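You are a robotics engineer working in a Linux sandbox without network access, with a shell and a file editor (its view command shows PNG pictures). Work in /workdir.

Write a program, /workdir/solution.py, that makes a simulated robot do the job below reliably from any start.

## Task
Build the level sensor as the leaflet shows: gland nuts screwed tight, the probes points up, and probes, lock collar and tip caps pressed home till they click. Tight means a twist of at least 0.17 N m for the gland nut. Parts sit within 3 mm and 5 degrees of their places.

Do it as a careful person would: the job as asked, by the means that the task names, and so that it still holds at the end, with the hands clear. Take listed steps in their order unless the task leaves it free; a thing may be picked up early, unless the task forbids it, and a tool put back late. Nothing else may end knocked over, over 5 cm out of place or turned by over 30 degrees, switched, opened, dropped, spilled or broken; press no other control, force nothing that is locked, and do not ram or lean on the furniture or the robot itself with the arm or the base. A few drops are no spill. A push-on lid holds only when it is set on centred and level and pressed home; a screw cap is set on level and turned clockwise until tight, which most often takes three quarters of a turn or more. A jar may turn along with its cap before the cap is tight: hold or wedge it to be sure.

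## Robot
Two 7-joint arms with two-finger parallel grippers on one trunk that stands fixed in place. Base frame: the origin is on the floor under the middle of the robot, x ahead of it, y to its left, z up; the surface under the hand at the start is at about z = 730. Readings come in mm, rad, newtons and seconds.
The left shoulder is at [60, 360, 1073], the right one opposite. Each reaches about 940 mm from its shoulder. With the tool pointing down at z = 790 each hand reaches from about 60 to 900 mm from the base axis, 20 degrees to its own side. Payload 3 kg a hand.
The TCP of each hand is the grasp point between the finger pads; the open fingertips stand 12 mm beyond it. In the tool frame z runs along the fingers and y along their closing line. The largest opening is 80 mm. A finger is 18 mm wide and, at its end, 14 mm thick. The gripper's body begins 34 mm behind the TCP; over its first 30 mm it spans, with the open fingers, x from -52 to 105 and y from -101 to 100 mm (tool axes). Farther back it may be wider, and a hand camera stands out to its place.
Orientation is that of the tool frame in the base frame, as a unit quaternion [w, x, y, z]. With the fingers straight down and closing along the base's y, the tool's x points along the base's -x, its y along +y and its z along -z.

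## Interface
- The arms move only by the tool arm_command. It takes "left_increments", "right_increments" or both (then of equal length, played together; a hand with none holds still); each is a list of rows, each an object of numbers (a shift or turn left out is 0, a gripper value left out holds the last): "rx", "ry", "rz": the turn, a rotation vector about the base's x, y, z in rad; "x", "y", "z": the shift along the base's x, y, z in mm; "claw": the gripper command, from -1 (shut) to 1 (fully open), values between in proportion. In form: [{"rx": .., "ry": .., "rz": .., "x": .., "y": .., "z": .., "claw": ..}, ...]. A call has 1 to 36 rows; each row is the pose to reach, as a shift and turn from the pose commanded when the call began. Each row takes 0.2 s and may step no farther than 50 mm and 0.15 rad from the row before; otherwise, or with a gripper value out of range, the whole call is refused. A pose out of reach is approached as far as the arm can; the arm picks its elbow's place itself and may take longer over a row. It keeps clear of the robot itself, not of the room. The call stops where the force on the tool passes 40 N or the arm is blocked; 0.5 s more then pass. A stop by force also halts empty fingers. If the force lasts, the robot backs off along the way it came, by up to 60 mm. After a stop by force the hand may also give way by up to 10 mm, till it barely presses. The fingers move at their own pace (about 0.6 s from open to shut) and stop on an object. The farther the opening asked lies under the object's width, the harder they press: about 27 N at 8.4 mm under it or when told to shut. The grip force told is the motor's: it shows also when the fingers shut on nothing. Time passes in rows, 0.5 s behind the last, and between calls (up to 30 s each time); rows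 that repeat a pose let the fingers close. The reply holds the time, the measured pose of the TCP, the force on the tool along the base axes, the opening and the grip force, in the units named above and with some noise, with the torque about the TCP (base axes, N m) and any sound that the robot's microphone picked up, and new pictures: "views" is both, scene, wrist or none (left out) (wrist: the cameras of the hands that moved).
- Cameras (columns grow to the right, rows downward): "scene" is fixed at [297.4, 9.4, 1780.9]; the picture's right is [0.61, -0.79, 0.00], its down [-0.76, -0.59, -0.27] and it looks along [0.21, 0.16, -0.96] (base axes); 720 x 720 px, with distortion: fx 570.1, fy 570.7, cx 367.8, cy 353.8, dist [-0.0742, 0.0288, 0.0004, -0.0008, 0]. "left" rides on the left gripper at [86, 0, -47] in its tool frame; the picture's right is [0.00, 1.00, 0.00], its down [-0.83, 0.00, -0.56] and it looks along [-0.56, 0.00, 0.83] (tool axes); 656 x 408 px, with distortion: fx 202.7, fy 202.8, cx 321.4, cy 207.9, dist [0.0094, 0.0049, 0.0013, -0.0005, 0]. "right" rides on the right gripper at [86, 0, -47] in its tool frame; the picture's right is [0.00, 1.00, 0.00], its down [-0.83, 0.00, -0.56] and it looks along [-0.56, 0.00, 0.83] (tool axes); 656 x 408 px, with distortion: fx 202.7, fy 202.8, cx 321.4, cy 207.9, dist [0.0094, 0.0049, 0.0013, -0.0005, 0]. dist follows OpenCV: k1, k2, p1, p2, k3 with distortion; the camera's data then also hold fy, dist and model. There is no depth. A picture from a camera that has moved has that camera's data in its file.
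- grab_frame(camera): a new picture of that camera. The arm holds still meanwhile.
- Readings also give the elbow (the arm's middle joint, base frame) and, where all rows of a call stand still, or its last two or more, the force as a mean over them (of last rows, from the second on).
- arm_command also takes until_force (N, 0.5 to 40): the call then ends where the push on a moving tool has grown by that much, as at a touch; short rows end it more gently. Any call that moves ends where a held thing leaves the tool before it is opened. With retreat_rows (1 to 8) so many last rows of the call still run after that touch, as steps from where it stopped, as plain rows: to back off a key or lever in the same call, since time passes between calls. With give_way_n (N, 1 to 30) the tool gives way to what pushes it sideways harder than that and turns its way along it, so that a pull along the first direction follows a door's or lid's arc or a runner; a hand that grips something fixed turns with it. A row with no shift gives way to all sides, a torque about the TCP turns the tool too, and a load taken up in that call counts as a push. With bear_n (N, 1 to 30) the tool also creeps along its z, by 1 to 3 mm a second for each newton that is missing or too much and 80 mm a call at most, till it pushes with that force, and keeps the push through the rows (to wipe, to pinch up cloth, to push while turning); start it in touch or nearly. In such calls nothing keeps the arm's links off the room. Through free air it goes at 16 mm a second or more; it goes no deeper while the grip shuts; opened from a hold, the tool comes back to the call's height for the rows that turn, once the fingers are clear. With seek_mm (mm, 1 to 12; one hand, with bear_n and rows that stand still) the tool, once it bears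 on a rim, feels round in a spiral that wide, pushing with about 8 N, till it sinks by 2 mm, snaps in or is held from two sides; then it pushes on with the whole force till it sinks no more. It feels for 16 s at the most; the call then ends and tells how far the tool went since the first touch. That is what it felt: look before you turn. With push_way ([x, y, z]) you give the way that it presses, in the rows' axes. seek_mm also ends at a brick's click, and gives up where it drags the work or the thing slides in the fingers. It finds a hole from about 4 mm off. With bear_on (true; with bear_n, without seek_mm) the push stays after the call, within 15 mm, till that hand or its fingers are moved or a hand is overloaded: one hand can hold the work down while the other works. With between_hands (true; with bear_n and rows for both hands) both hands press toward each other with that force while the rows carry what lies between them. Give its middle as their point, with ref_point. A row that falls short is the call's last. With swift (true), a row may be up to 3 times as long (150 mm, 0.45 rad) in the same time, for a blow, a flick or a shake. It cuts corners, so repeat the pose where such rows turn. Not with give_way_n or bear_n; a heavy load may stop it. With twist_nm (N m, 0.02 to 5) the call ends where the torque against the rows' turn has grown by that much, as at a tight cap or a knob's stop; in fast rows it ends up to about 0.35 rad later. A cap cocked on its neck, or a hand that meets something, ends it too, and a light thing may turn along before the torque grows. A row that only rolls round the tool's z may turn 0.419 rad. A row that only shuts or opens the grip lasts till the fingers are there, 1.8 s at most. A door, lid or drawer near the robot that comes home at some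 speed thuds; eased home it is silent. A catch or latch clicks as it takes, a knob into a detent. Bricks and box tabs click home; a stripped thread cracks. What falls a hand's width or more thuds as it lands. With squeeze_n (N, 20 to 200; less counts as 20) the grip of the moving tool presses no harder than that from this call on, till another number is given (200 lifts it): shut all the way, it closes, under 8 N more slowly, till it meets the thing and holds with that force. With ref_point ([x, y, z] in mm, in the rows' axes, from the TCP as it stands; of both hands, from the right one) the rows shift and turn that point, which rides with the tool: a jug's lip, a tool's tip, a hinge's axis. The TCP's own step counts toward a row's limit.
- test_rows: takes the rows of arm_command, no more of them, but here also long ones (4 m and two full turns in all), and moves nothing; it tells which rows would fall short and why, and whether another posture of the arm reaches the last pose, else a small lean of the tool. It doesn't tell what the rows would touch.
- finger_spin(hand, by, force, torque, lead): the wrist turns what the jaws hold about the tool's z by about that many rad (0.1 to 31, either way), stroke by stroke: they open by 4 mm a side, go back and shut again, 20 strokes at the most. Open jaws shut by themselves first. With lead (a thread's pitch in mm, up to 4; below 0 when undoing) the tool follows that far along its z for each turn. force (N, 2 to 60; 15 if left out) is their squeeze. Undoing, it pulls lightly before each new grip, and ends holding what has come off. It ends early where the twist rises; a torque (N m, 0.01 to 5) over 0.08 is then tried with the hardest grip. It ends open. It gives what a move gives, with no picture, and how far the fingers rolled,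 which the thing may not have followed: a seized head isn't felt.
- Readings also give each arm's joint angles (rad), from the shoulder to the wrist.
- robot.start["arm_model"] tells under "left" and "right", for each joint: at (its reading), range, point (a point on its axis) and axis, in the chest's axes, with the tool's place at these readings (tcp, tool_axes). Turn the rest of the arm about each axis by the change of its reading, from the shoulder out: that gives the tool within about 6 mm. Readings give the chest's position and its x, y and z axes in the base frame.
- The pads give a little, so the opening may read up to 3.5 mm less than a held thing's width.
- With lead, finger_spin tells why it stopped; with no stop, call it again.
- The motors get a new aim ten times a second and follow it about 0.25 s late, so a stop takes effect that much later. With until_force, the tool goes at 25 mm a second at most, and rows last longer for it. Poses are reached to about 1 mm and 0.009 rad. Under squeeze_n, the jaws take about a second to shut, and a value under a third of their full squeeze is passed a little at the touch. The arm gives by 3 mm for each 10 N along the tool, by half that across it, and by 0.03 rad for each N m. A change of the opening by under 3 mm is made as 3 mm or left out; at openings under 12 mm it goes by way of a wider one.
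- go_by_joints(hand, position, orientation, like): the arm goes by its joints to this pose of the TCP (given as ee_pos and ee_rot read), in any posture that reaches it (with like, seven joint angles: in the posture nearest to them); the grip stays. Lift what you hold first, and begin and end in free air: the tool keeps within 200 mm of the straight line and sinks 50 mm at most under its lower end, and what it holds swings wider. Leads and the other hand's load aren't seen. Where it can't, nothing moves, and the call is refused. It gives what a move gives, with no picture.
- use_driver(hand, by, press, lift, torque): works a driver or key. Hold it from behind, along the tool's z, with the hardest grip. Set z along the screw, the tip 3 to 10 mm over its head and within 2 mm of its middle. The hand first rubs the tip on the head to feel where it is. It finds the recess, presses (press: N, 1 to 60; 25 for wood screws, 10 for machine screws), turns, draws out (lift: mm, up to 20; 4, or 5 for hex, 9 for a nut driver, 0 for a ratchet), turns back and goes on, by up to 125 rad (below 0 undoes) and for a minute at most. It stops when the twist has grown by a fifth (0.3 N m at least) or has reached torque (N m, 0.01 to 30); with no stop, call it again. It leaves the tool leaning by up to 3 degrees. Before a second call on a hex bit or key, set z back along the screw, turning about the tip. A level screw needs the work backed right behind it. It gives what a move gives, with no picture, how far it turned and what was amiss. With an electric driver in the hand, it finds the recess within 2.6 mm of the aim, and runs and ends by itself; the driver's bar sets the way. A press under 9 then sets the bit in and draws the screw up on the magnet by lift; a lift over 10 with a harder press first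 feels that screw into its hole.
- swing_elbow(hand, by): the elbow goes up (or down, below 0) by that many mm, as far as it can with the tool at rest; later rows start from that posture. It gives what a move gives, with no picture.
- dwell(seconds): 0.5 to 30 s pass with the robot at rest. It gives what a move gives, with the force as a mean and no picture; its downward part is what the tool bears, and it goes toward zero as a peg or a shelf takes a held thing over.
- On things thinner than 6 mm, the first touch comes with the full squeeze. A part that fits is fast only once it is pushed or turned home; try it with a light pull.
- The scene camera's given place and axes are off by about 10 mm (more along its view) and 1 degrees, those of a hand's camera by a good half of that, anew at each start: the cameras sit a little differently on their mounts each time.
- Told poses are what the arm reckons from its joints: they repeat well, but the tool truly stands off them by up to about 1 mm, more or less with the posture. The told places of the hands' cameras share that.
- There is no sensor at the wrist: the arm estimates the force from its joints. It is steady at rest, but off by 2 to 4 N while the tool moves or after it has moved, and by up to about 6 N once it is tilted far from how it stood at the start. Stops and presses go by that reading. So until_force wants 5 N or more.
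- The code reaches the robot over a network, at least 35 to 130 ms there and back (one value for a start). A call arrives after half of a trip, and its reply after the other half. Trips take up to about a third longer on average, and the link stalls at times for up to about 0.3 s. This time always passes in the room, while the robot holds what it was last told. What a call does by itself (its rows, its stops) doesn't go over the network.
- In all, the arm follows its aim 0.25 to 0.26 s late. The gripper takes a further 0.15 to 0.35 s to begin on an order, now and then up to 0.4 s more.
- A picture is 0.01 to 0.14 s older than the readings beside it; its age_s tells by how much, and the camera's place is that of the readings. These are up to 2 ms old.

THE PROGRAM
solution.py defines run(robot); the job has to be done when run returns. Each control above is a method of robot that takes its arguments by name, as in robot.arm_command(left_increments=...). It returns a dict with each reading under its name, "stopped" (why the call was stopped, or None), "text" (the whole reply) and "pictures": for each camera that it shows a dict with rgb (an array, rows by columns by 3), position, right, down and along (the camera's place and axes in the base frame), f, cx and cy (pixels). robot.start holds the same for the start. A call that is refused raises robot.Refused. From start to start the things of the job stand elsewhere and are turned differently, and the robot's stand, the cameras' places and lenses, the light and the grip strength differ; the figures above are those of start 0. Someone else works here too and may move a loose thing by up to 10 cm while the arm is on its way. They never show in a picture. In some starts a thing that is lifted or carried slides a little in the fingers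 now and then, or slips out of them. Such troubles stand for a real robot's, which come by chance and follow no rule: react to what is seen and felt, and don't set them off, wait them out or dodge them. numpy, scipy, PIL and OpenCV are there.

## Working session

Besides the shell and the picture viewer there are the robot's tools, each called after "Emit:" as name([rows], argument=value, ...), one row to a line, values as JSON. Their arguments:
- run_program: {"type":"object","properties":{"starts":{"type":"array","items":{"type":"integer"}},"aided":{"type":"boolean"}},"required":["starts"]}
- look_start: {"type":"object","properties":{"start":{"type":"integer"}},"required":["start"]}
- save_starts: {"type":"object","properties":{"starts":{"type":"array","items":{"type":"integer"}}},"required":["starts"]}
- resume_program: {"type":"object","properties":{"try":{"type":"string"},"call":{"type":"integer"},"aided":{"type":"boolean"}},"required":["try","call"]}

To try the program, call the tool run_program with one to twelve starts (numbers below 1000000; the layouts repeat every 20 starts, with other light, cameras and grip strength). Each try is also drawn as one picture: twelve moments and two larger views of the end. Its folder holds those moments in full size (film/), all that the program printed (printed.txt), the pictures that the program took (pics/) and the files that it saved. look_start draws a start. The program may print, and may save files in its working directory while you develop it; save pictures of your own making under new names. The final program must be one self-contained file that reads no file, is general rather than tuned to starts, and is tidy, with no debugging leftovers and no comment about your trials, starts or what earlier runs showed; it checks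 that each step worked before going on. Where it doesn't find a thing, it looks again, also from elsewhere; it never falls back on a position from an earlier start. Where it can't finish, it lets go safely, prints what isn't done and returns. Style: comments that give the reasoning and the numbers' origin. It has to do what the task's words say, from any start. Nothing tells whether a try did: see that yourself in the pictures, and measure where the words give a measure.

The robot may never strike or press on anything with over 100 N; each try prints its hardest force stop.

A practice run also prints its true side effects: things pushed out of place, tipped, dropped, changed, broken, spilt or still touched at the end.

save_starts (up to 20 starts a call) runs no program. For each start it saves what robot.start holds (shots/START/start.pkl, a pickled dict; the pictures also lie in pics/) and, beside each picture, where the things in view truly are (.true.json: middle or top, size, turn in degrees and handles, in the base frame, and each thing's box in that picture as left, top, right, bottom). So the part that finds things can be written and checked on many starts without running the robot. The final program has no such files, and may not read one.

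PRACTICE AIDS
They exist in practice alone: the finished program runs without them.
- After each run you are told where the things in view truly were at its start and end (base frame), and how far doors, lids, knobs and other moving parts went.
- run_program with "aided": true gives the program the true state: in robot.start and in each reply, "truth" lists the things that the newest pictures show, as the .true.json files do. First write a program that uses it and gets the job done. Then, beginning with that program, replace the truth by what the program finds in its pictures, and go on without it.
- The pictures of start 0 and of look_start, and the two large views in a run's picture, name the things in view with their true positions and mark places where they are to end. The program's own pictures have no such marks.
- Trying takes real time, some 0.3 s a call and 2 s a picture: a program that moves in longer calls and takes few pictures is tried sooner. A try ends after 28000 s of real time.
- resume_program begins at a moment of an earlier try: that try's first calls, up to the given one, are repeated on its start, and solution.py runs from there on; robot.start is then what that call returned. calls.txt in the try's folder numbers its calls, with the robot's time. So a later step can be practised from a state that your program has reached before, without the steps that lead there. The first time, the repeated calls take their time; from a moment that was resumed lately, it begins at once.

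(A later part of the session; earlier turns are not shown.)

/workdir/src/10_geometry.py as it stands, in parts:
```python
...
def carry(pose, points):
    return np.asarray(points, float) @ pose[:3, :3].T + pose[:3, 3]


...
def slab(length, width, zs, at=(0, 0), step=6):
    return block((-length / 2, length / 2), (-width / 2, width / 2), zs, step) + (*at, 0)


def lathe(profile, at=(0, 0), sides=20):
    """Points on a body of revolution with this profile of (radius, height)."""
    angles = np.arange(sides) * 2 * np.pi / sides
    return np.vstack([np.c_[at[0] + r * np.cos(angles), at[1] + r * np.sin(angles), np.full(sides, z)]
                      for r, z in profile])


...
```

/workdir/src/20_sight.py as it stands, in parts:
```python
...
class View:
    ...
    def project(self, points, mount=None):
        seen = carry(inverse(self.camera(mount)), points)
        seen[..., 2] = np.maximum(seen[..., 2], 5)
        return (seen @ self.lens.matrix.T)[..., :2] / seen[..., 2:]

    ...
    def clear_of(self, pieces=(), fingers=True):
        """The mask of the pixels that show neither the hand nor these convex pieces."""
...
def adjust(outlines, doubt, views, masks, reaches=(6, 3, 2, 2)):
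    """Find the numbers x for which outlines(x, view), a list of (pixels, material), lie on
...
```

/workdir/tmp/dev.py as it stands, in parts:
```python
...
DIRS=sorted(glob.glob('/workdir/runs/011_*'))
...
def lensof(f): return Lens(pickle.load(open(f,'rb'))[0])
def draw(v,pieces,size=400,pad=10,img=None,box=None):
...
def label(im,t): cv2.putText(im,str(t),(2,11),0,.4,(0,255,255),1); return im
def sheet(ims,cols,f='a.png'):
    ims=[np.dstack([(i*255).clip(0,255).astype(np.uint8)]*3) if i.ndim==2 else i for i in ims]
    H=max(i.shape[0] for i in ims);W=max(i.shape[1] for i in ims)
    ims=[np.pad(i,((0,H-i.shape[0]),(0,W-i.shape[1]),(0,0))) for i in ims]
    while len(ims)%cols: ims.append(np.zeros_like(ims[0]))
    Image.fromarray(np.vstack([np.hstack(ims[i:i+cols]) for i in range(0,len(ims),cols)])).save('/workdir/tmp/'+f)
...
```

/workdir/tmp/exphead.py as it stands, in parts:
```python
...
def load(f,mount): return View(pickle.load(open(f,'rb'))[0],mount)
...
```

```bash
cd /workdir && cat tmp/exphead.py tmp/base.py; cat runs/011_start21/truth.json | python -c "
import json,sys
for t in json.load(sys.stdin): print({k:v for k,v in t.items() if k not in ('box','boxes')})"; ls runs/011_start21; ls runs
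```

```text
import numpy as np, cv2, pickle, time
from PIL import Image
from scipy.spatial.transform import Rotation as Rot
DOWN=np.diag([-1.,1,-1])
def rz(a): return Rot.from_euler('z',a,degrees=True).as_matrix()
def ry(a): return Rot.from_euler('y',a,degrees=True).as_matrix()
def rx(a): return Rot.from_euler('x',a,degrees=True).as_matrix()
class B:
    def __init__(s,robot):
        s.r=robot; s.last=robot.start; s.n=0
    def pose(s,h):
        q=s.last[h+'_ee_rot']
        return np.array(s.last[h+'_ee_pos'],float),Rot.from_quat([q[1],q[2],q[3],q[0]]).as_matrix()
    def rows(s,h,p,R,step=45,rstep=.14,claw=None):
        p0,R0=s.pose(h)
        if p is None: p=p0
        if R is None: R=R0
        d=np.array(p,float)-p0; w=Rot.from_matrix(R@R0.T).as_rotvec()
        n=max(1,int(np.ceil(max(np.linalg.norm(d)/step,np.linalg.norm(w)/rstep))))
        out=[]
        for i in range(1,n+1):
            f=i/n
            row=dict(zip(('x','y','z','rx','ry','rz'),[float(v) for v in np.r_[d*f,w*f]]))
            if claw is not None: row['claw']=claw
            out.append(row)
        return out
    def cmd(s,h,rows,**k):
        s.last=s.r.arm_command(**{h+'_increments':rows},**k)
        if s.last['stopped']: print('STOP',h,s.last['stopped'])
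        return s.last
    def go(s,h,p=None,R=None,step=45,claw=None,**k):
        return s.cmd(h,s.rows(h,p,R,step,claw=claw),**k)
    def grip(s,h,mm,**k):
        return s.cmd(h,[{'claw':mm/40-1}],**k)
    def snap(s,c,name=None):
        r=s.r.grab_frame(camera=c)
        p=r['pictures'][c]
        if name:
            pickle.dump((p,{k:v for k,v in s.last.items() if k!='pictures'}),open(name+'.pkl','wb'))
        return p
    def show(s,h,tag=''):
        l=s.last
        print(tag,h,l['time_s'],l[h+'_ee_pos'],l[h+'_ee_rot'],'F',l[h+'_ft_force'],'T',l[h+'_torque'],'gap',l[h+'_finger_gap'],l[h+'_gripper_force'],'stop',l['stopped'])
import numpy as np, cv2, pickle
from functools import cached_property
from scipy.ndimage import map_coordinates
from scipy.spatial.transform import Rotation
from PIL import Image
def turn(v): return Rotation.from_rotvec(v).as_matrix()
def yawed(a): return turn([0,0,a])
class View:
    def __init__(self, picture, mount):
        self.K=np.array([[picture['f'],0,picture['cx']],[0,picture['fy'],picture['cy']],[0,0,1.]])
        h,w=picture['rgb'].shape[:2]
        maps=cv2.initUndistortRectifyMap(self.K,np.array(picture['dist'],float),None,self.K,(w,h),cv2.CV_32FC1)
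        self.rgb=cv2.remap(picture['rgb'].astype(np.float32),*maps,cv2.INTER_CUBIC,borderMode=cv2.BORDER_REPLICATE).clip(0,255)
        self.valid=(maps[0]>1)&(maps[0]<w-2)&(maps[1]>1)&(maps[1]<h-2)
        self.told=np.array(picture['position'],float),np.array([picture[k] for k in ('right','down','along')],float)
        self.mount=mount
    def pose(self,mount=None):
        m=self.mount if mount is None else mount
        c,A=self.told
        return c+m[:3]@A, turn(m[3:])@A
    def project(self,P,mount=None):
        c,A=self.pose(mount)
        q=(np.asarray(P,float)-c)@A.T@self.K.T
        return q[...,:2]/np.maximum(q[...,2:],5)
    def rays(self,uv):
        uv=np.asarray(uv,float)
        return np.concatenate([uv,np.ones_like(uv[...,:1])],-1)@np.linalg.inv(self.K).T@self.pose()[1]
    def on_level(self,uv,z):
        c=self.pose()[0];d=self.rays(uv)
        return c+d*((z-c[2])/np.minimum(d[...,2:],-1e-3))
    def feat(self,w): return self.rgb@np.array(w,np.float32)
def sample(im,uv): return map_coordinates(im,[uv[...,1],uv[...,0]],order=1,mode='nearest')
def trace(view,uv,weights,reach,floor=6):
    hull=cv2.convexHull(uv.astype(np.float32),returnPoints=False)[:,0]
    a,b=hull,np.roll(hull,-1)
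    L=np.linalg.norm(uv[b]-uv[a],axis=1); cum=np.r_[0,np.cumsum(L)]
    n=int(np.clip(cum[-1]/2,16,300))
    s=(np.arange(n)+.5)*cum[-1]/n
    k=np.searchsorted(cum,s)-1
    a,b,t=a[k],b[k],((s-cum[k])/L[k])[:,None]
    p=uv[a]*(1-t)+uv[b]*t
    d=(uv[b]-uv[a])/L[k][:,None]
    nrm=np.c_[d[:,1],-d[:,0]]
    nrm*=np.sign(((p-uv[hull].mean(0))*nrm).sum(1))[:,None]
    ok=sample(view.valid.astype(np.float32),p)>.99
    ok&=(p[:,0]>2)&(p[:,1]>2)&(p[:,0]<653)&(p[:,1]<405)
    off=np.arange(-reach-1.25,reach+1.3,.5)
    pts=p[:,None]+off[None,:,None]*nrm[:,None]
    if weights is None:
        prof=np.stack([sample(view.rgb[...,i],pts) for i in range(3)],-1)
        g=np.linalg.norm(prof[:,:-3]-prof[:,3:],axis=2)
    else:
        prof=sample(view.feat(weights),pts); g=prof[:,:-3]-prof[:,3:]
    mid=off[:-3]+.75
    i=np.argmax((g*np.exp(-.5*(mid/reach)**2))[:,1:-1],1)+1
    r=np.arange(n);g0,g1,g2=g[r,i-1],g[r,i],g[r,i+1]
    e=mid[i]+.5*np.clip(.5*(g0-g2)/np.minimum(g0-2*g1+g2,-1e-6),-1,1)
    ok&=g1>floor
    return a[ok],b[ok],t[ok],nrm[ok],(p+e[:,None]*nrm)[ok],n
def fit(outlines,x0,sigma,views,reaches=(6,3,2,2),verbose=False):
    x0=np.array(x0,float);x=x0.copy();sigma=np.array(sigma,float)
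    for reach in reaches:
        marks=[[trace(v,uv,w,reach) for uv,w in outlines(x,v)] for v in views]
        def res(x):
            return np.concatenate([((uv[a]*(1-t)+uv[b]*t-e)*n).sum(1) for v,mk in zip(views,marks) for (uv,_),(a,b,t,n,e,_) in zip(outlines(x,v),mk)])
        r=res(x);J=np.array([(res(x+d)-r)/1e-2 for d in np.diag(sigma)*1e-2]).T
        u=np.zeros(len(x));u0=(x-x0)/sigma
        for _ in range(6):
            w=1/(1+((r+J@u)/(.25*reach))**2)/1.0
            H=J.T@(J*w[:,None])+np.eye(len(x))
            u=-np.linalg.solve(H,J.T@(w*r)+u0)
        x=x+u*sigma
    r=res(x)
    if verbose: print('n',len(r),'in',(abs(r)<1).mean().round(2),'rms',np.sqrt((r[abs(r)<1]**2).mean()).round(3),'sd',(np.sqrt(np.diag(np.linalg.inv(H)))*sigma).round(3))
    return x
def ring(r,z=0,n=24,c=(0,0)):
    a=np.arange(n)*2*np.pi/n
    return np.c_[c[0]+r*np.cos(a),c[1]+r*np.sin(a),np.full(n,z)]
def box(l,w,*zs): return np.array([[i*l/2,j*w/2,z] for i in(-1,1) for j in(-1,1) for z in zs])
def load(f,mount): return View(pickle.load(open(f,'rb'))[0],mount)
def draw(v,pieces,sc=4,pad=12,size=None):
    allp=np.vstack([p for p,_ in pieces]);lo=np.maximum(allp.min(0)-pad,0).astype(int);hi=np.minimum(allp.max(0)+pad,[655,407]).astype(int)
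    if size: sc=size/max(hi-lo)
    im=cv2.resize(v.rgb[lo[1]:hi[1],lo[0]:hi[0]],None,fx=sc,fy=sc,interpolation=cv2.INTER_CUBIC).clip(0,255).astype(np.uint8)
    for p,_ in pieces:
        h=cv2.convexHull((((p-lo+.5)*sc-.5)*16).astype(np.int32));cv2.polylines(im,[h],True,(255,0,255),1,cv2.LINE_AA,4)
    return im
def sheet(ims,cols,f='a.png'):
    H=max(i.shape[0] for i in ims);W=max(i.shape[1] for i in ims)
    ims=[np.pad(i,((0,H-i.shape[0]),(0,W-i.shape[1]),(0,0))) for i in ims]
    while len(ims)%cols: ims.append(np.zeros_like(ims[0]))
    Image.fromarray(np.vstack([np.hstack(ims[i:i+cols]) for i in range(0,len(ims),cols)])).save('/workdir/tmp/'+f)
DARK=(-.4,-.4,-.2)
MOUNT={'left':np.array([-1.24553, -1.89399, -0.15759, -0.00854, 0.0029, 0.00547]),'right':np.array([0.82683, -1.68423, -9.08832, -0.00139, -0.00024, 0.00322])}
class X(B):
    def mv(s,h,p=None,R=None,n=1,step=45,**k):
        rows=s.rows(h,p,R,step)
        if len(rows)>34:
            s.cmd(h,rows[:len(rows)//2]); rows=s.rows(h,p,R,step)
        return s.cmd(h,rows+[rows[-1]]*n,**k)
    def fine(s,h,p,R):
        s.mv(h,p,R)
        for _ in range(2):
            if np.linalg.norm(s.pose(h)[0]-p)<.35: break
            s.mv(h,p,R,n=0)
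    def rel(s,h,d,step=20,**k):
        n=max(1,int(np.ceil(np.linalg.norm(d)/step)))
        return s.cmd(h,[dict(x=d[0]*i/n,y=d[1]*i/n,z=d[2]*i/n) for i in range(1,n+1)],**k)
    def view(s,h,name): return View(s.snap(h,name),MOUNT[h])
    def extra(s):
        std=('time_s','left','right','chest')
        print('   >>',[l for l in s.last['text'].split('\n') if not l.startswith(std)],[k for k in s.last if not k.startswith(std) and k not in('text','stopped','pictures','truth')])
    def truth(s,*names):
        t=s.r.grab_frame(camera='scene').get('truth')
        print('   TRUE',[(a['name'],a['centre'],a['yaw'],a['tilt']) for a in t if any(n in a['name'] for n in names)])
def fhead(views,x0,studs=True):
    def out(x,v):
        P=lambda V:v.project(V@yawed(x[2]).T+[x[0],x[1],0])
        return [(P(box(155.5,75.3,773.5,731)),(-1,0,1))]+[(P(np.r_[ring(6,793,24,(k*46,0)),ring(6,774,24,(k*46,0))]),(1,0,-1)) for k in(-1,0,1) if studs]
    x=fit(out,x0,[5,5,.1],views,(10,6,3,2,2),True);print('head',x);return x
def fbar(views,x0,l,w,t,wt,r):
    def out(x,v):
        P=lambda V:v.project(V@yawed(x[2]).T+[x[0],x[1],751+t])
        return [(P(box(l,w,0,-t)),wt)]+[(P(ring(r,0,24,(k*46,0))),DARK) for k in(-1,0,1)]
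    x=fit(out,x0,[5,5,.1],views,(8,4,3,2,2),True);print('bar',x);return x
def fround(views,x0,prof,wt=None,hole=None):
    def out(x,v):
        return [(v.project(np.vstack([ring(r,z,24,x) for r,z in prof])),wt)]+([(v.project(ring(*hole,24,x)),DARK)] if hole else [])
    x=fit(out,x0,[3,3],views,(6,4,3,2,2),True);print('round',x);return x
np.set_printoptions(suppress=True,precision=2,linewidth=150)
import numpy as np, cv2, pickle, time
from PIL import Image
from scipy.spatial.transform import Rotation as Rot
DOWN=np.diag([-1.,1,-1])
def rz(a): return Rot.from_euler('z',a,degrees=True).as_matrix()
def ry(a): return Rot.from_euler('y',a,degrees=True).as_matrix()
def rx(a): return Rot.from_euler('x',a,degrees=True).as_matrix()
class B:
    def __init__(s,robot):
        s.r=robot; s.last=robot.start; s.n=0
    def pose(s,h):
        q=s.last[h+'_ee_rot']
        return np.array(s.last[h+'_ee_pos'],float),Rot.from_quat([q[1],q[2],q[3],q[0]]).as_matrix()
    def rows(s,h,p,R,step=45,rstep=.14,claw=None):
        p0,R0=s.pose(h)
        if p is None: p=p0
        if R is None: R=R0
        d=np.array(p,float)-p0; w=Rot.from_matrix(R@R0.T).as_rotvec()
        n=max(1,int(np.ceil(max(np.linalg.norm(d)/step,np.linalg.norm(w)/rstep))))
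        out=[]
        for i in range(1,n+1):
            f=i/n
            row=dict(zip(('x','y','z','rx','ry','rz'),[float(v) for v in np.r_[d*f,w*f]]))
            if claw is not None: row['claw']=claw
            out.append(row)
        return out
    def cmd(s,h,rows,**k):
        s.last=s.r.arm_command(**{h+'_increments':rows},**k)
        if s.last['stopped']: print('STOP',h,s.last['stopped'])
        return s.last
    def go(s,h,p=None,R=None,step=45,claw=None,**k):
        return s.cmd(h,s.rows(h,p,R,step,claw=claw),**k)
    def grip(s,h,mm,**k):
        return s.cmd(h,[{'claw':mm/40-1}],**k)
    def snap(s,c,name=None):
        r=s.r.grab_frame(camera=c)
        p=r['pictures'][c]
        if name:
            pickle.dump((p,{k:v for k,v in s.last.items() if k!='pictures'}),open(name+'.pkl','wb'))
        return p
    def show(s,h,tag=''):
        l=s.last
        print(tag,h,l['time_s'],l[h+'_ee_pos'],l[h+'_ee_rot'],'F',l[h+'_ft_force'],'T',l[h+'_torque'],'gap',l[h+'_finger_gap'],l[h+'_gripper_force'],'stop',l['stopped'])
{'name': 'sensor head', 'centre': [709.0, 312.0, 762.0], 'size': [175.0, 76.0, 64.0], 'yaw': 134.0, 'tilt': 0, 'foot_top_z': [730.0, 794.0]}
{'name': 'flange gasket', 'centre': [543.0, 615.0, 753.0], 'size': [136.0, 40.0, 4.0], 'yaw': -90.0, 'tilt': 0, 'foot_top_z': [751.0, 755.0]}
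{'name': 'mounting plate', 'centre': [615.0, 615.0, 753.0], 'size': [184.0, 50.0, 5.0], 'yaw': -90.0, 'tilt': 0, 'foot_top_z': [751.0, 756.0]}
{'name': 'yellow sleeve', 'centre': [695.0, -40.0, 800.0], 'size': [12.0, 12.0, 122.0], 'yaw': -90.0, 'tilt': 0, 'foot_top_z': [739.0, 861.0]}
{'name': 'red sleeve', 'centre': [695.0, -95.0, 800.0], 'size': [12.0, 12.0, 122.0], 'yaw': -90.0, 'tilt': 0, 'foot_top_z': [739.0, 861.0]}
{'name': 'green sleeve', 'centre': [695.0, 15.0, 800.0], 'size': [12.0, 12.0, 122.0], 'yaw': -90.0, 'tilt': 0, 'foot_top_z': [739.0, 861.0]}
{'name': 'spacer bar', 'centre': [625.0, 35.0, 755.0], 'size': [116.0, 22.0, 9.0], 'yaw': -90.0, 'tilt': 0, 'foot_top_z': [751.0, 760.0]}
{'name': 'gland nut', 'centre': [478.0, 83.0, 748.0], 'size': [24.0, 24.0, 18.0], 'yaw': 16.0, 'tilt': 0, 'foot_top_z': [739.0, 757.0]}
{'name': 'ground probe', 'centre': [689.0, 700.0, 842.0], 'size': [4.0, 4.0, 199.0], 'yaw': -90.0, 'tilt': 1, 'foot_top_z': [743.0, 942.0]}
{'name': 'tip cap', 'centre': [576.0, -28.0, 745.0], 'size': [12.0, 12.0, 22.0], 'yaw': 7.0, 'tilt': 90, 'foot_top_z': [739.0, 751.0]}
{'name': 'gland nut', 'centre': [714.0, 60.0, 748.0], 'size': [24.0, 24.0, 18.0], 'yaw': 98.0, 'tilt': 0, 'foot_top_z': [739.0, 757.0]}
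{'name': 'ground probe', 'centre': [689.0, 650.0, 842.0], 'size': [4.0, 4.0, 199.0], 'yaw': -90.0, 'tilt': 0, 'foot_top_z': [743.0, 942.0]}
{'name': 'tip cap', 'centre': [731.0, -141.0, 736.0], 'size': [12.0, 12.0, 22.0], 'yaw': -96.0, 'tilt': 88, 'foot_top_z': [728.0, 744.0]}
{'name': 'gland nut', 'centre': [639.0, -145.0, 742.0], 'size': [24.0, 24.0, 18.0], 'yaw': -180.0, 'tilt': 90, 'foot_top_z': [727.0, 756.0]}
{'name': 'ground probe', 'centre': [689.0, 600.0, 842.0], 'size': [4.0, 4.0, 199.0], 'yaw': -90.0, 'tilt': 1, 'foot_top_z': [743.0, 942.0]}
{'name': 'tip cap', 'centre': [452.0, -82.0, 736.0], 'size': [12.0, 12.0, 22.0], 'yaw': 124.0, 'tilt': 88, 'foot_top_z': [728.0, 744.0]}
b1_0.pkl
b1_1.pkl
b1_2.pkl
b2_0.pkl
b2_1.pkl
b2_2.pkl
b2_3.pkl
calls.txt
cap0_0.pkl
cap0_1.pkl
cap1_0.pkl
cap1_1.pkl
cap2_0.pkl
cap2_1.pkl
film
film.png
hd_0.pkl
hd_1.pkl
nut0_0.pkl
nut0_1.pkl
nut1_0.pkl
nut1_1.pkl
nut2_0.pkl
nut2_1.pkl
overL.pkl
overR.pkl
pics
printed.txt
solution.py
truth.json
002_start1
003_start0
004_start0
005_start0
006_start0
007_start0
008_start0
009_start0
010_start0
011_start21
011_start22
011_start24
011_start27
011_start28
011_start29
011_start30
011_start31
011_start32
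011_start34
011_start37
011_start38
```

View /workdir/start0/pics/000_scene.png

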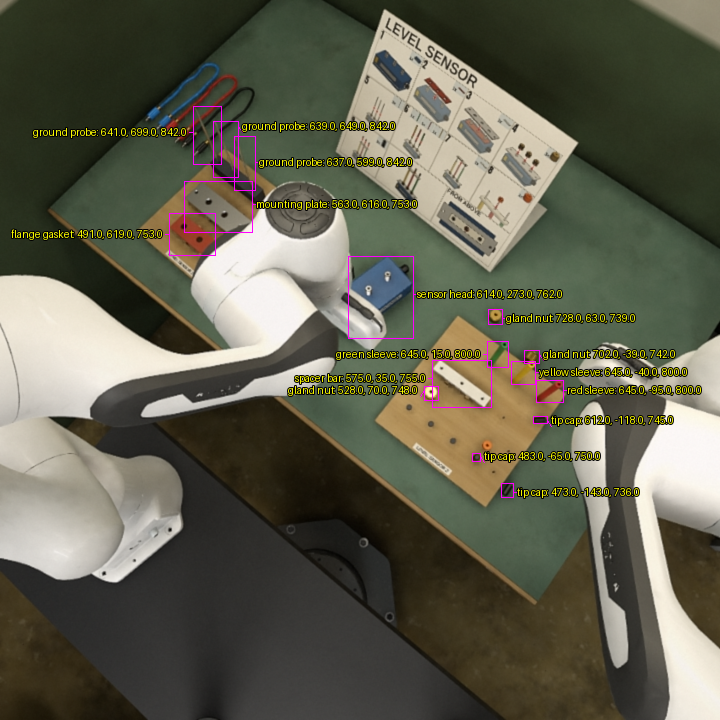

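```bash
cd /workdir && cat > tmp/t2.py <<'E'
exec(open('/workdir/tmp/dev.py').read())
cal=pickle.load(open('tmp/cal.pkl','rb'))
d=DIRS[0]
lens=lensof(f'{d}/overR.pkl'); lens.gain,lens.mount,P=cal[d,'right']
ims=[]
for n in ['overR','b2_0','b2_1','b2_2','b2_3','cap1_0']:
    v=load(f'{d}/{n}.pkl',lens,'right'); ims.append(label(np.ascontiguousarray(v.rgb.clip(0,255).astype(np.uint8)),n))
sheet(ims,2)
E
python tmp/t2.py; cat runs/011_start21/solution.py | tail -60
```

```text
    def fine(s,h,p,R):
        s.mv(h,p,R)
        for _ in range(2):
            if np.linalg.norm(s.pose(h)[0]-p)<.35: break
            s.mv(h,p,R,n=0)
    def rel(s,h,d,step=20,**k):
        n=max(1,int(np.ceil(np.linalg.norm(d)/step)))
        return s.cmd(h,[dict(x=d[0]*i/n,y=d[1]*i/n,z=d[2]*i/n) for i in range(1,n+1)],**k)
    def view(s,h,name): return View(s.snap(h,name),MOUNT[h])
    def extra(s):
        std=('time_s','left','right','chest')
        print('   >>',[l for l in s.last['text'].split('\n') if not l.startswith(std)],[k for k in s.last if not k.startswith(std) and k not in('text','stopped','pictures','truth')])
    def truth(s,*names):
        t=s.r.grab_frame(camera='scene').get('truth')
        print('   TRUE',[(a['name'],a['centre'],a['yaw'],a['tilt']) for a in t if any(n in a['name'] for n in names)])
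def fhead(views,x0,studs=True):
    def out(x,v):
        P=lambda V:v.project(V@yawed(x[2]).T+[x[0],x[1],0])
        return [(P(box(155.5,75.3,773.5,731)),(-1,0,1))]+[(P(np.r_[ring(6,793,24,(k*46,0)),ring(6,774,24,(k*46,0))]),(1,0,-1)) for k in(-1,0,1) if studs]
    x=fit(out,x0,[5,5,.1],views,(10,6,3,2,2),True);print('head',x);return x
def fbar(views,x0,l,w,t,wt,r):
    def out(x,v):
        P=lambda V:v.project(V@yawed(x[2]).T+[x[0],x[1],751+t])
        return [(P(box(l,w,0,-t)),wt)]+[(P(ring(r,0,24,(k*46,0))),DARK) for k in(-1,0,1)]
    x=fit(out,x0,[5,5,.1],views,(8,4,3,2,2),True);print('bar',x);return x
def fround(views,x0,prof,wt=None,hole=None):
    def out(x,v):
        return [(v.project(np.vstack([ring(r,z,24,x) for r,z in prof])),wt)]+([(v.project(ring(*hole,24,x)),DARK)] if hole else [])
    x=fit(out,x0,[3,3],views,(6,4,3,2,2),True);print('round',x);return x
np.set_printoptions(suppress=True,precision=2,linewidth=150)
import json
def run(robot):
    b=X(robot); L='left'; Rr='right'; T={}; log=[]
    def shot(h,name):
        r=robot.grab_frame(camera=h); t=r.get('truth') or []
        pickle.dump((r['pictures'][h],{k:v for k,v in b.last.items() if k!='pictures'},t),open(name+'.pkl','wb'))
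        for a in t:
            k=next((k for k in T if T[k]['name']==a['name'] and np.linalg.norm(np.subtract(T[k]['centre'],a['centre']))<8),len(T))
            T[k]=a
    def at(n): return [np.array(a['centre']) for a in T.values() if n in a['name']]
    b.mv(L,[400,420,1110],DOWN,claw=1); b.mv(Rr,[400,-130,1110],DOWN,claw=1); shot(L,'overL'); shot(Rr,'overR')
    b2=at('spacer')[0][:2]-[20,40]; b1=b2+[0,620]
    def around(h,c,yaw,z,back,name):
        u=np.array([np.cos(np.radians(yaw)),np.sin(np.radians(yaw))])
        b.mv(h,np.r_[c[:2]-back*u,z],rz(yaw)@DOWN); shot(h,name)
    for k,a in enumerate((60,0,-70)): around(L,b1,a,975,70,f'b1_{k}')
    hd=at('head')[0]
    for k,a in enumerate((-70,0)): around(L,hd,a,900 if k else 975,20,f'hd_{k}')
    b.mv(L,None if 0 else b.pose(L)[0]+[0,0,110]); b.mv(L,[400,520,1050],DOWN)
    for k,a in enumerate((-60,0,70,140)): around(Rr,b2,a,910,60,f'b2_{k}')
    sl=at('sleeve')
    for n in('nut','cap'):
        for i,c in enumerate(at(n)):
            near=min(np.linalg.norm((c-s)[:2]) for s in sl)<140
            far=np.hypot(c[0]-60,c[1]+360)>760
            z=880 if near else 800
            for k,a in enumerate((0,70) if i%2==0 else (70,0)):
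                if k==0: b.mv(Rr,np.r_[b.pose(Rr)[0][:2],890],n=0); b.mv(Rr,np.r_[c[:2]-(40 if far else 0),890],rz(a)@DOWN,n=0)
                around(Rr,c,a,z,60 if far else 0,f'{n}{i}_{k}')
    json.dump(list(T.values()),open('truth.json','w'))
```

View /workdir/tmp/a.png

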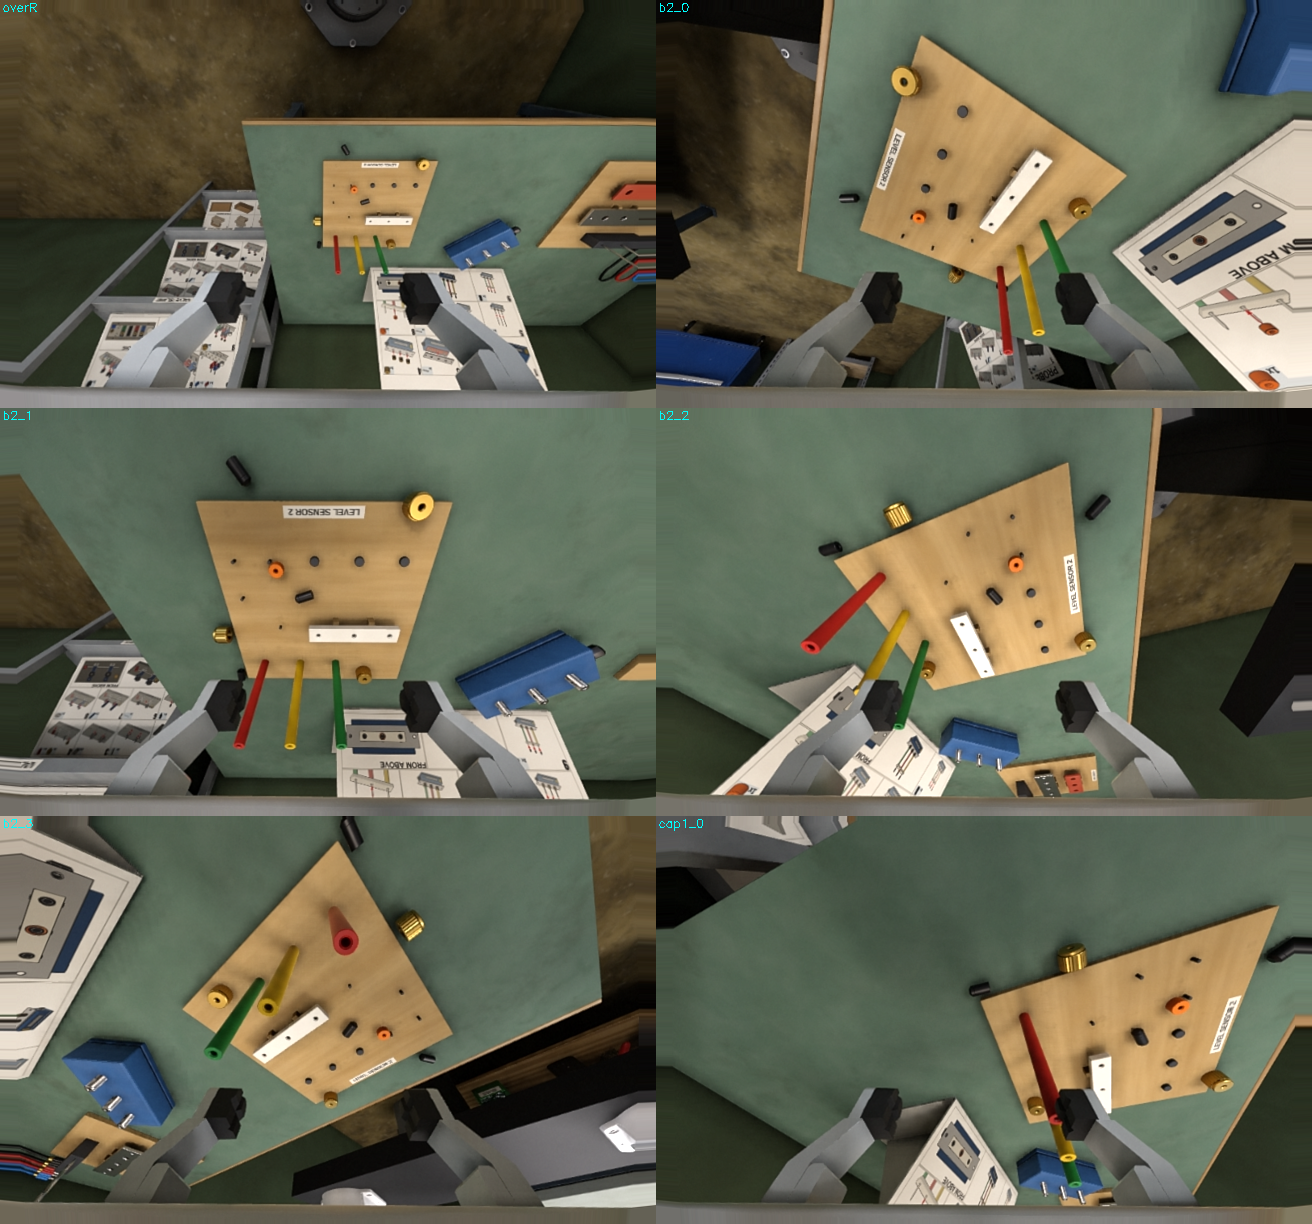

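```bash
cd /workdir && cat > tmp/t3.py <<'E'
exec(open('/workdir/tmp/dev.py').read())
cal=pickle.load(open('tmp/cal.pkl','rb'))
def ortho(vs,P,z,reach=200,step=1,how=np.nanmedian):
    l=np.arange(-reach,reach+.1,step)
    X,Y=np.meshgrid(l[::-1],l[::-1],indexing='ij')
    pts=carry(P,np.dstack([X,Y,np.full(X.shape,z)]))
    out=[]
    for v in vs:
        px=v.project(pts).astype(np.float32); m=cv2.remap(v.clear_of(),px,None,cv2.INTER_NEAREST)
        im=cv2.remap(v.rgb,px,None,cv2.INTER_CUBIC); im[m==0]=np.nan; out.append(im)
    return np.nan_to_num(how(out,0)).clip(0,255).astype(np.uint8)
if __name__=='__main__':
  ims=[]
  for d in DIRS:
    lens=lensof(f'{d}/overR.pkl'); lens.gain,lens.mount,P=cal[d,'right']
    vs=[load(f'{d}/b2_{k}.pkl',lens,'right') for k in range(4)]
    ims.append(label(np.ascontiguousarray(ortho(vs,P,2,190)),d[-2:]))
  sheet(ims,4)
E
python tmp/t3.py 2>/dev/null
```

```text
(no output)
```

View /workdir/tmp/a.png

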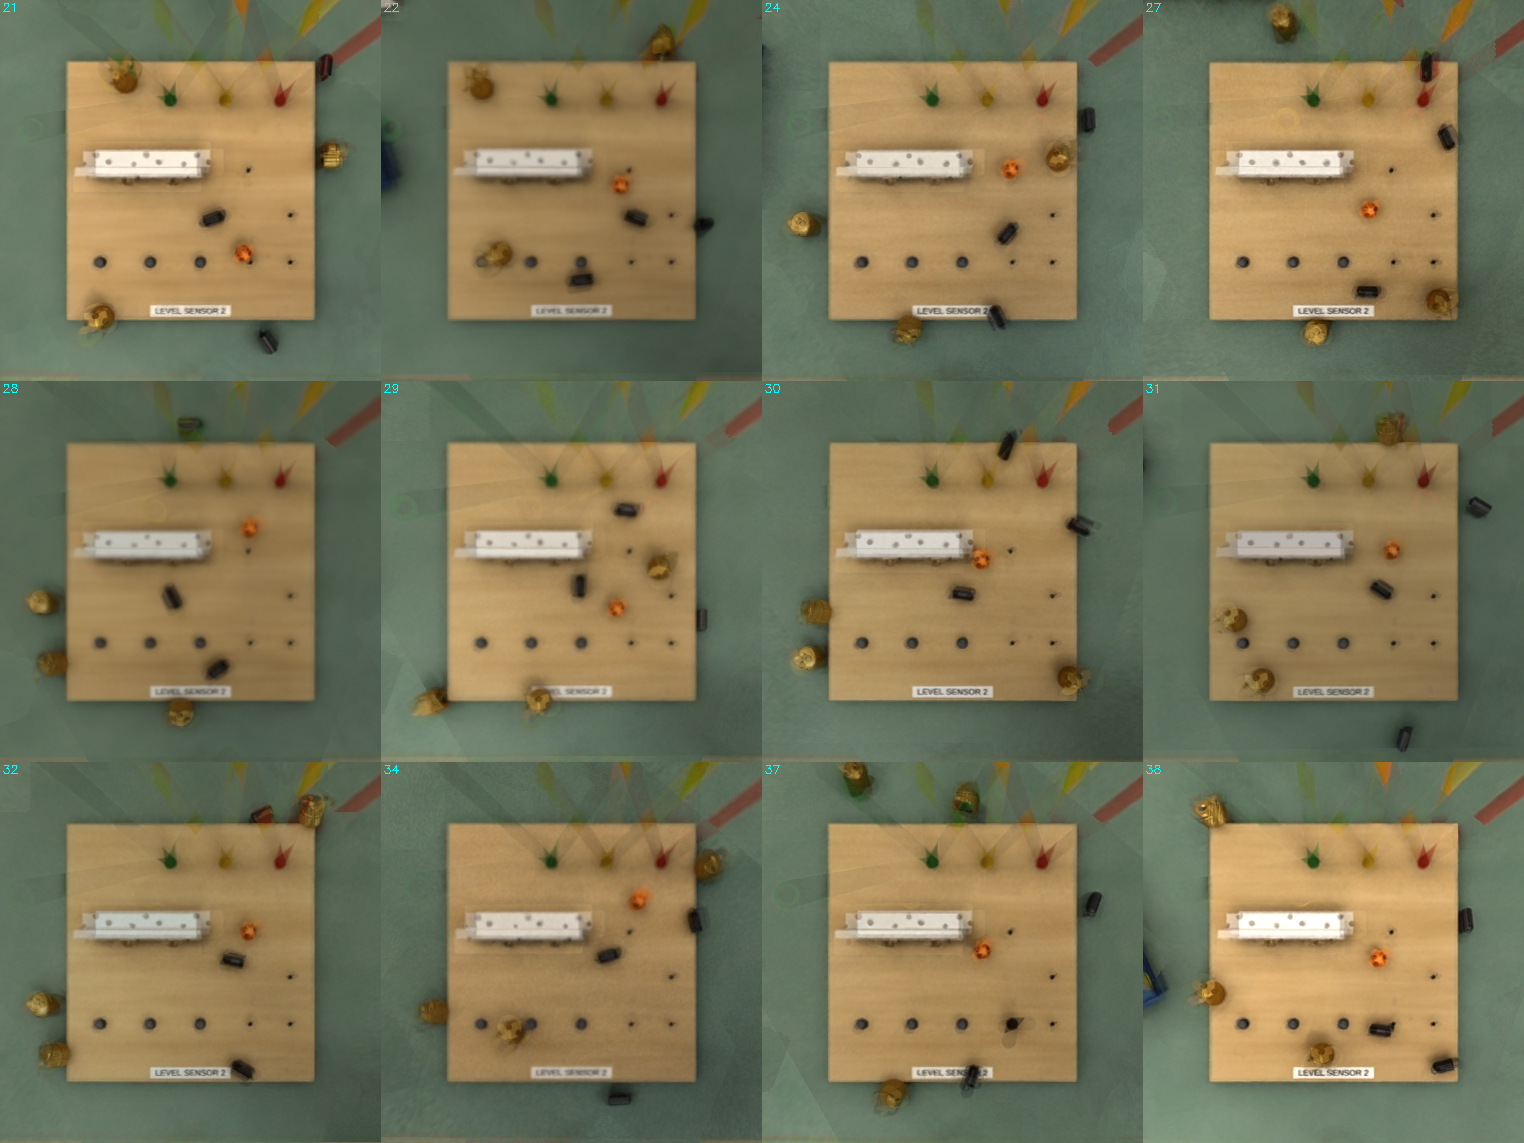

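```bash
cd /workdir && cat > tmp/t4.py <<'E'
exec(open('/workdir/tmp/dev.py').read())
cal=pickle.load(open('tmp/cal.pkl','rb'))
d=DIRS[3]
lens=lensof(f'{d}/overR.pkl'); lens.gain,lens.mount,P=cal[d,'right']
vs=[load(f,lens,'right') for f in sorted(glob.glob(f'{d}/b2_*.pkl')+glob.glob(f'{d}/cap*.pkl')+glob.glob(f'{d}/nut*.pkl'))]
for at,r,h in [((-72,90),5.5,4),((-72,40),5.5,4),((-72,-10),5.5,4),((-72,-60),2,8),((-72,-100),2,8),((-25,-100),2,8),((20,-58),2,8)]:
    def out(x,v): return [(v.project(carry(P,lathe([(r+x[2],0),(r+x[2],h+x[3])],(at[0]+x[0],at[1]+x[1])))),'black')]
    x,s=adjust(out,[2,2,1,5],vs,[v.clear_of() for v in vs],(4,3,2,2,2)); print(at,x+[*at,r,h],s)
ims=[]
for v in vs[4:]:
    p=v.project(carry(P,slab(60,130,(0,22),(20,40))))
    ims.append(draw(v,[p],380))
lens=lensof(f'{d}/overL.pkl'); lens.gain,lens.mount,P=cal[d,'left']
for k in range(3):
    v=load(f'{d}/b1_{k}.pkl',lens,'left'); ims.append(draw(v,[v.project(carry(P,slab(260,250,(0,0.1))))],380,pad=30))
sheet(ims[-12:],4)
E
python tmp/t4.py
```

```text
(-72, 90) [-71.92  90.2    5.01   6.36] 0.7758620689655172
(-72, 40) [-71.88  40.37   5.02   6.32] 0.7490636704119851
(-72, -10) [-71.85  -9.29   4.97   6.56] 0.8333333333333334
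(-72, -60) [-72.   -58.96   1.67   8.7 ] 0.6848484848484848
(-72, -100) [-71.47 -98.54   1.81   8.28] 0.6428571428571429
(-25, -100) [-25.09 -99.42   1.48   8.46] 0.7297297297297297
(20, -58) [ 20.07 -57.69   1.53   5.84] 0.7168674698795181
```

View /workdir/tmp/a.png

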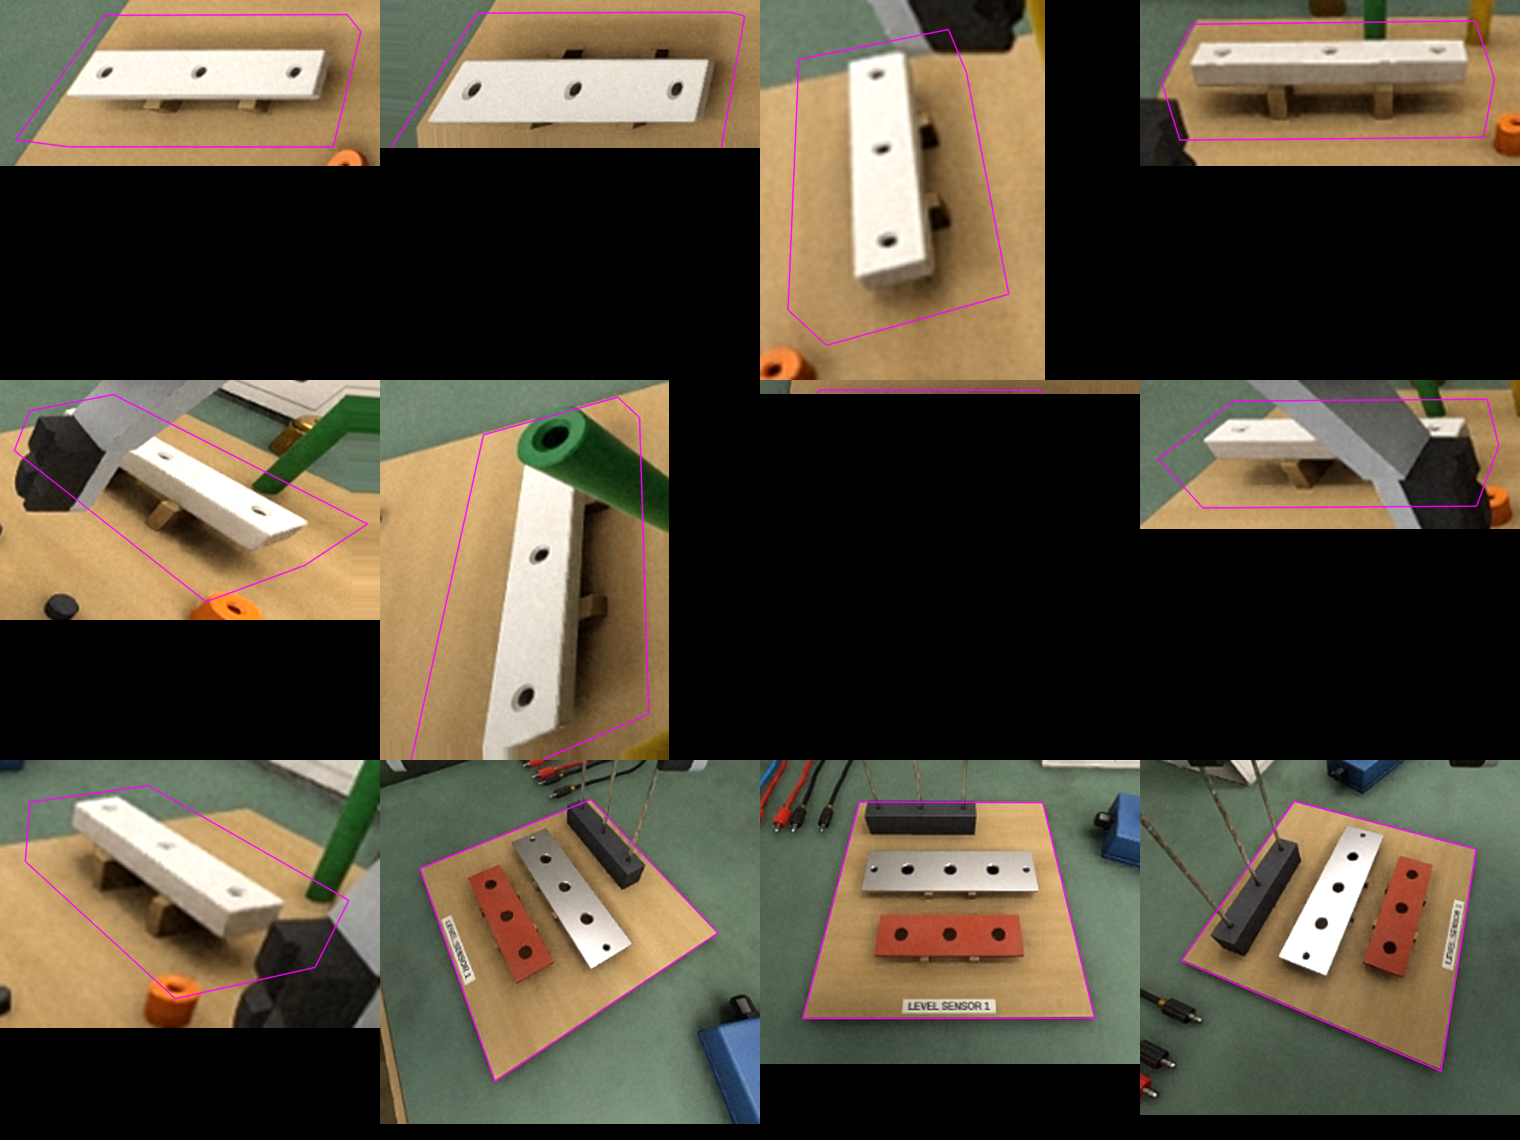

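```bash
cd /workdir
cat > tmp/t5.py <<'E'
exec(open('/workdir/tmp/dev.py').read())
cal=pickle.load(open('tmp/cal.pkl','rb'))
ims=[]
for d in DIRS[1:7]:
  for h,n in (('left','overL'),('right','overR')):
    lens=lensof(f'{d}/{n}.pkl'); lens.gain,lens.mount,P=cal[d,h]
    v=load(f'{d}/{n}.pkl',lens,h); ims.append(label(np.ascontiguousarray(v.rgb.clip(0,255).astype(np.uint8)[60:395,60:600][::-1,::-1]),d[-2:]+n))
sheet(ims,3)
for d in DIRS[:3]:
    lens=lensof(f'{d}/overL.pkl'); lens.gain,lens.mount,P=cal[d,'left']
    vs=[load(f'{d}/b1_{k}.pkl',lens,'left') for k in range(3)]
    def out(x,v): return [(v.project(carry(P,slab(24+x[2],130+x[3],(0,28+x[4]),(85+x[0],35+x[1]),1e9))),'black')]
    x,s=adjust(out,[3,3,5,10,8],vs,[v.clear_of() for v in vs],(8,6,4,3,2,2,2)); print(x+[85,35,24,130,28],s)
for s in range(20):
    t=json.load(open(glob.glob(f'shots/{s}/**/*scene*.true.json',recursive=True)[0]))
    t=t if isinstance(t,list) else list(t.values())[0]
    print(s,[(a['name'][:6],a['centre'][:2],a['yaw']) for a in t if a['name'] in('spacer bar','sensor head')])
E
python tmp/t5.py
```

```text
[ 85.22  35.07  24.88 129.08  34.03] 0.9869281045751634
[ 85.33  34.99  25.2  129.33  34.15] 0.9806451612903225
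[ 85.19  35.04  24.92 129.3   34.47] 0.9869706840390879Traceback (most recent call last):
  File "/workdir/tmp/t5.py", line 17, in <module>
    print(s,[(a['name'][:6],a['centre'][:2],a['yaw']) for a in t if a['name'] in('spacer bar','sensor head')])
                                                               ^
TypeError: 'float' object is not iterable
```

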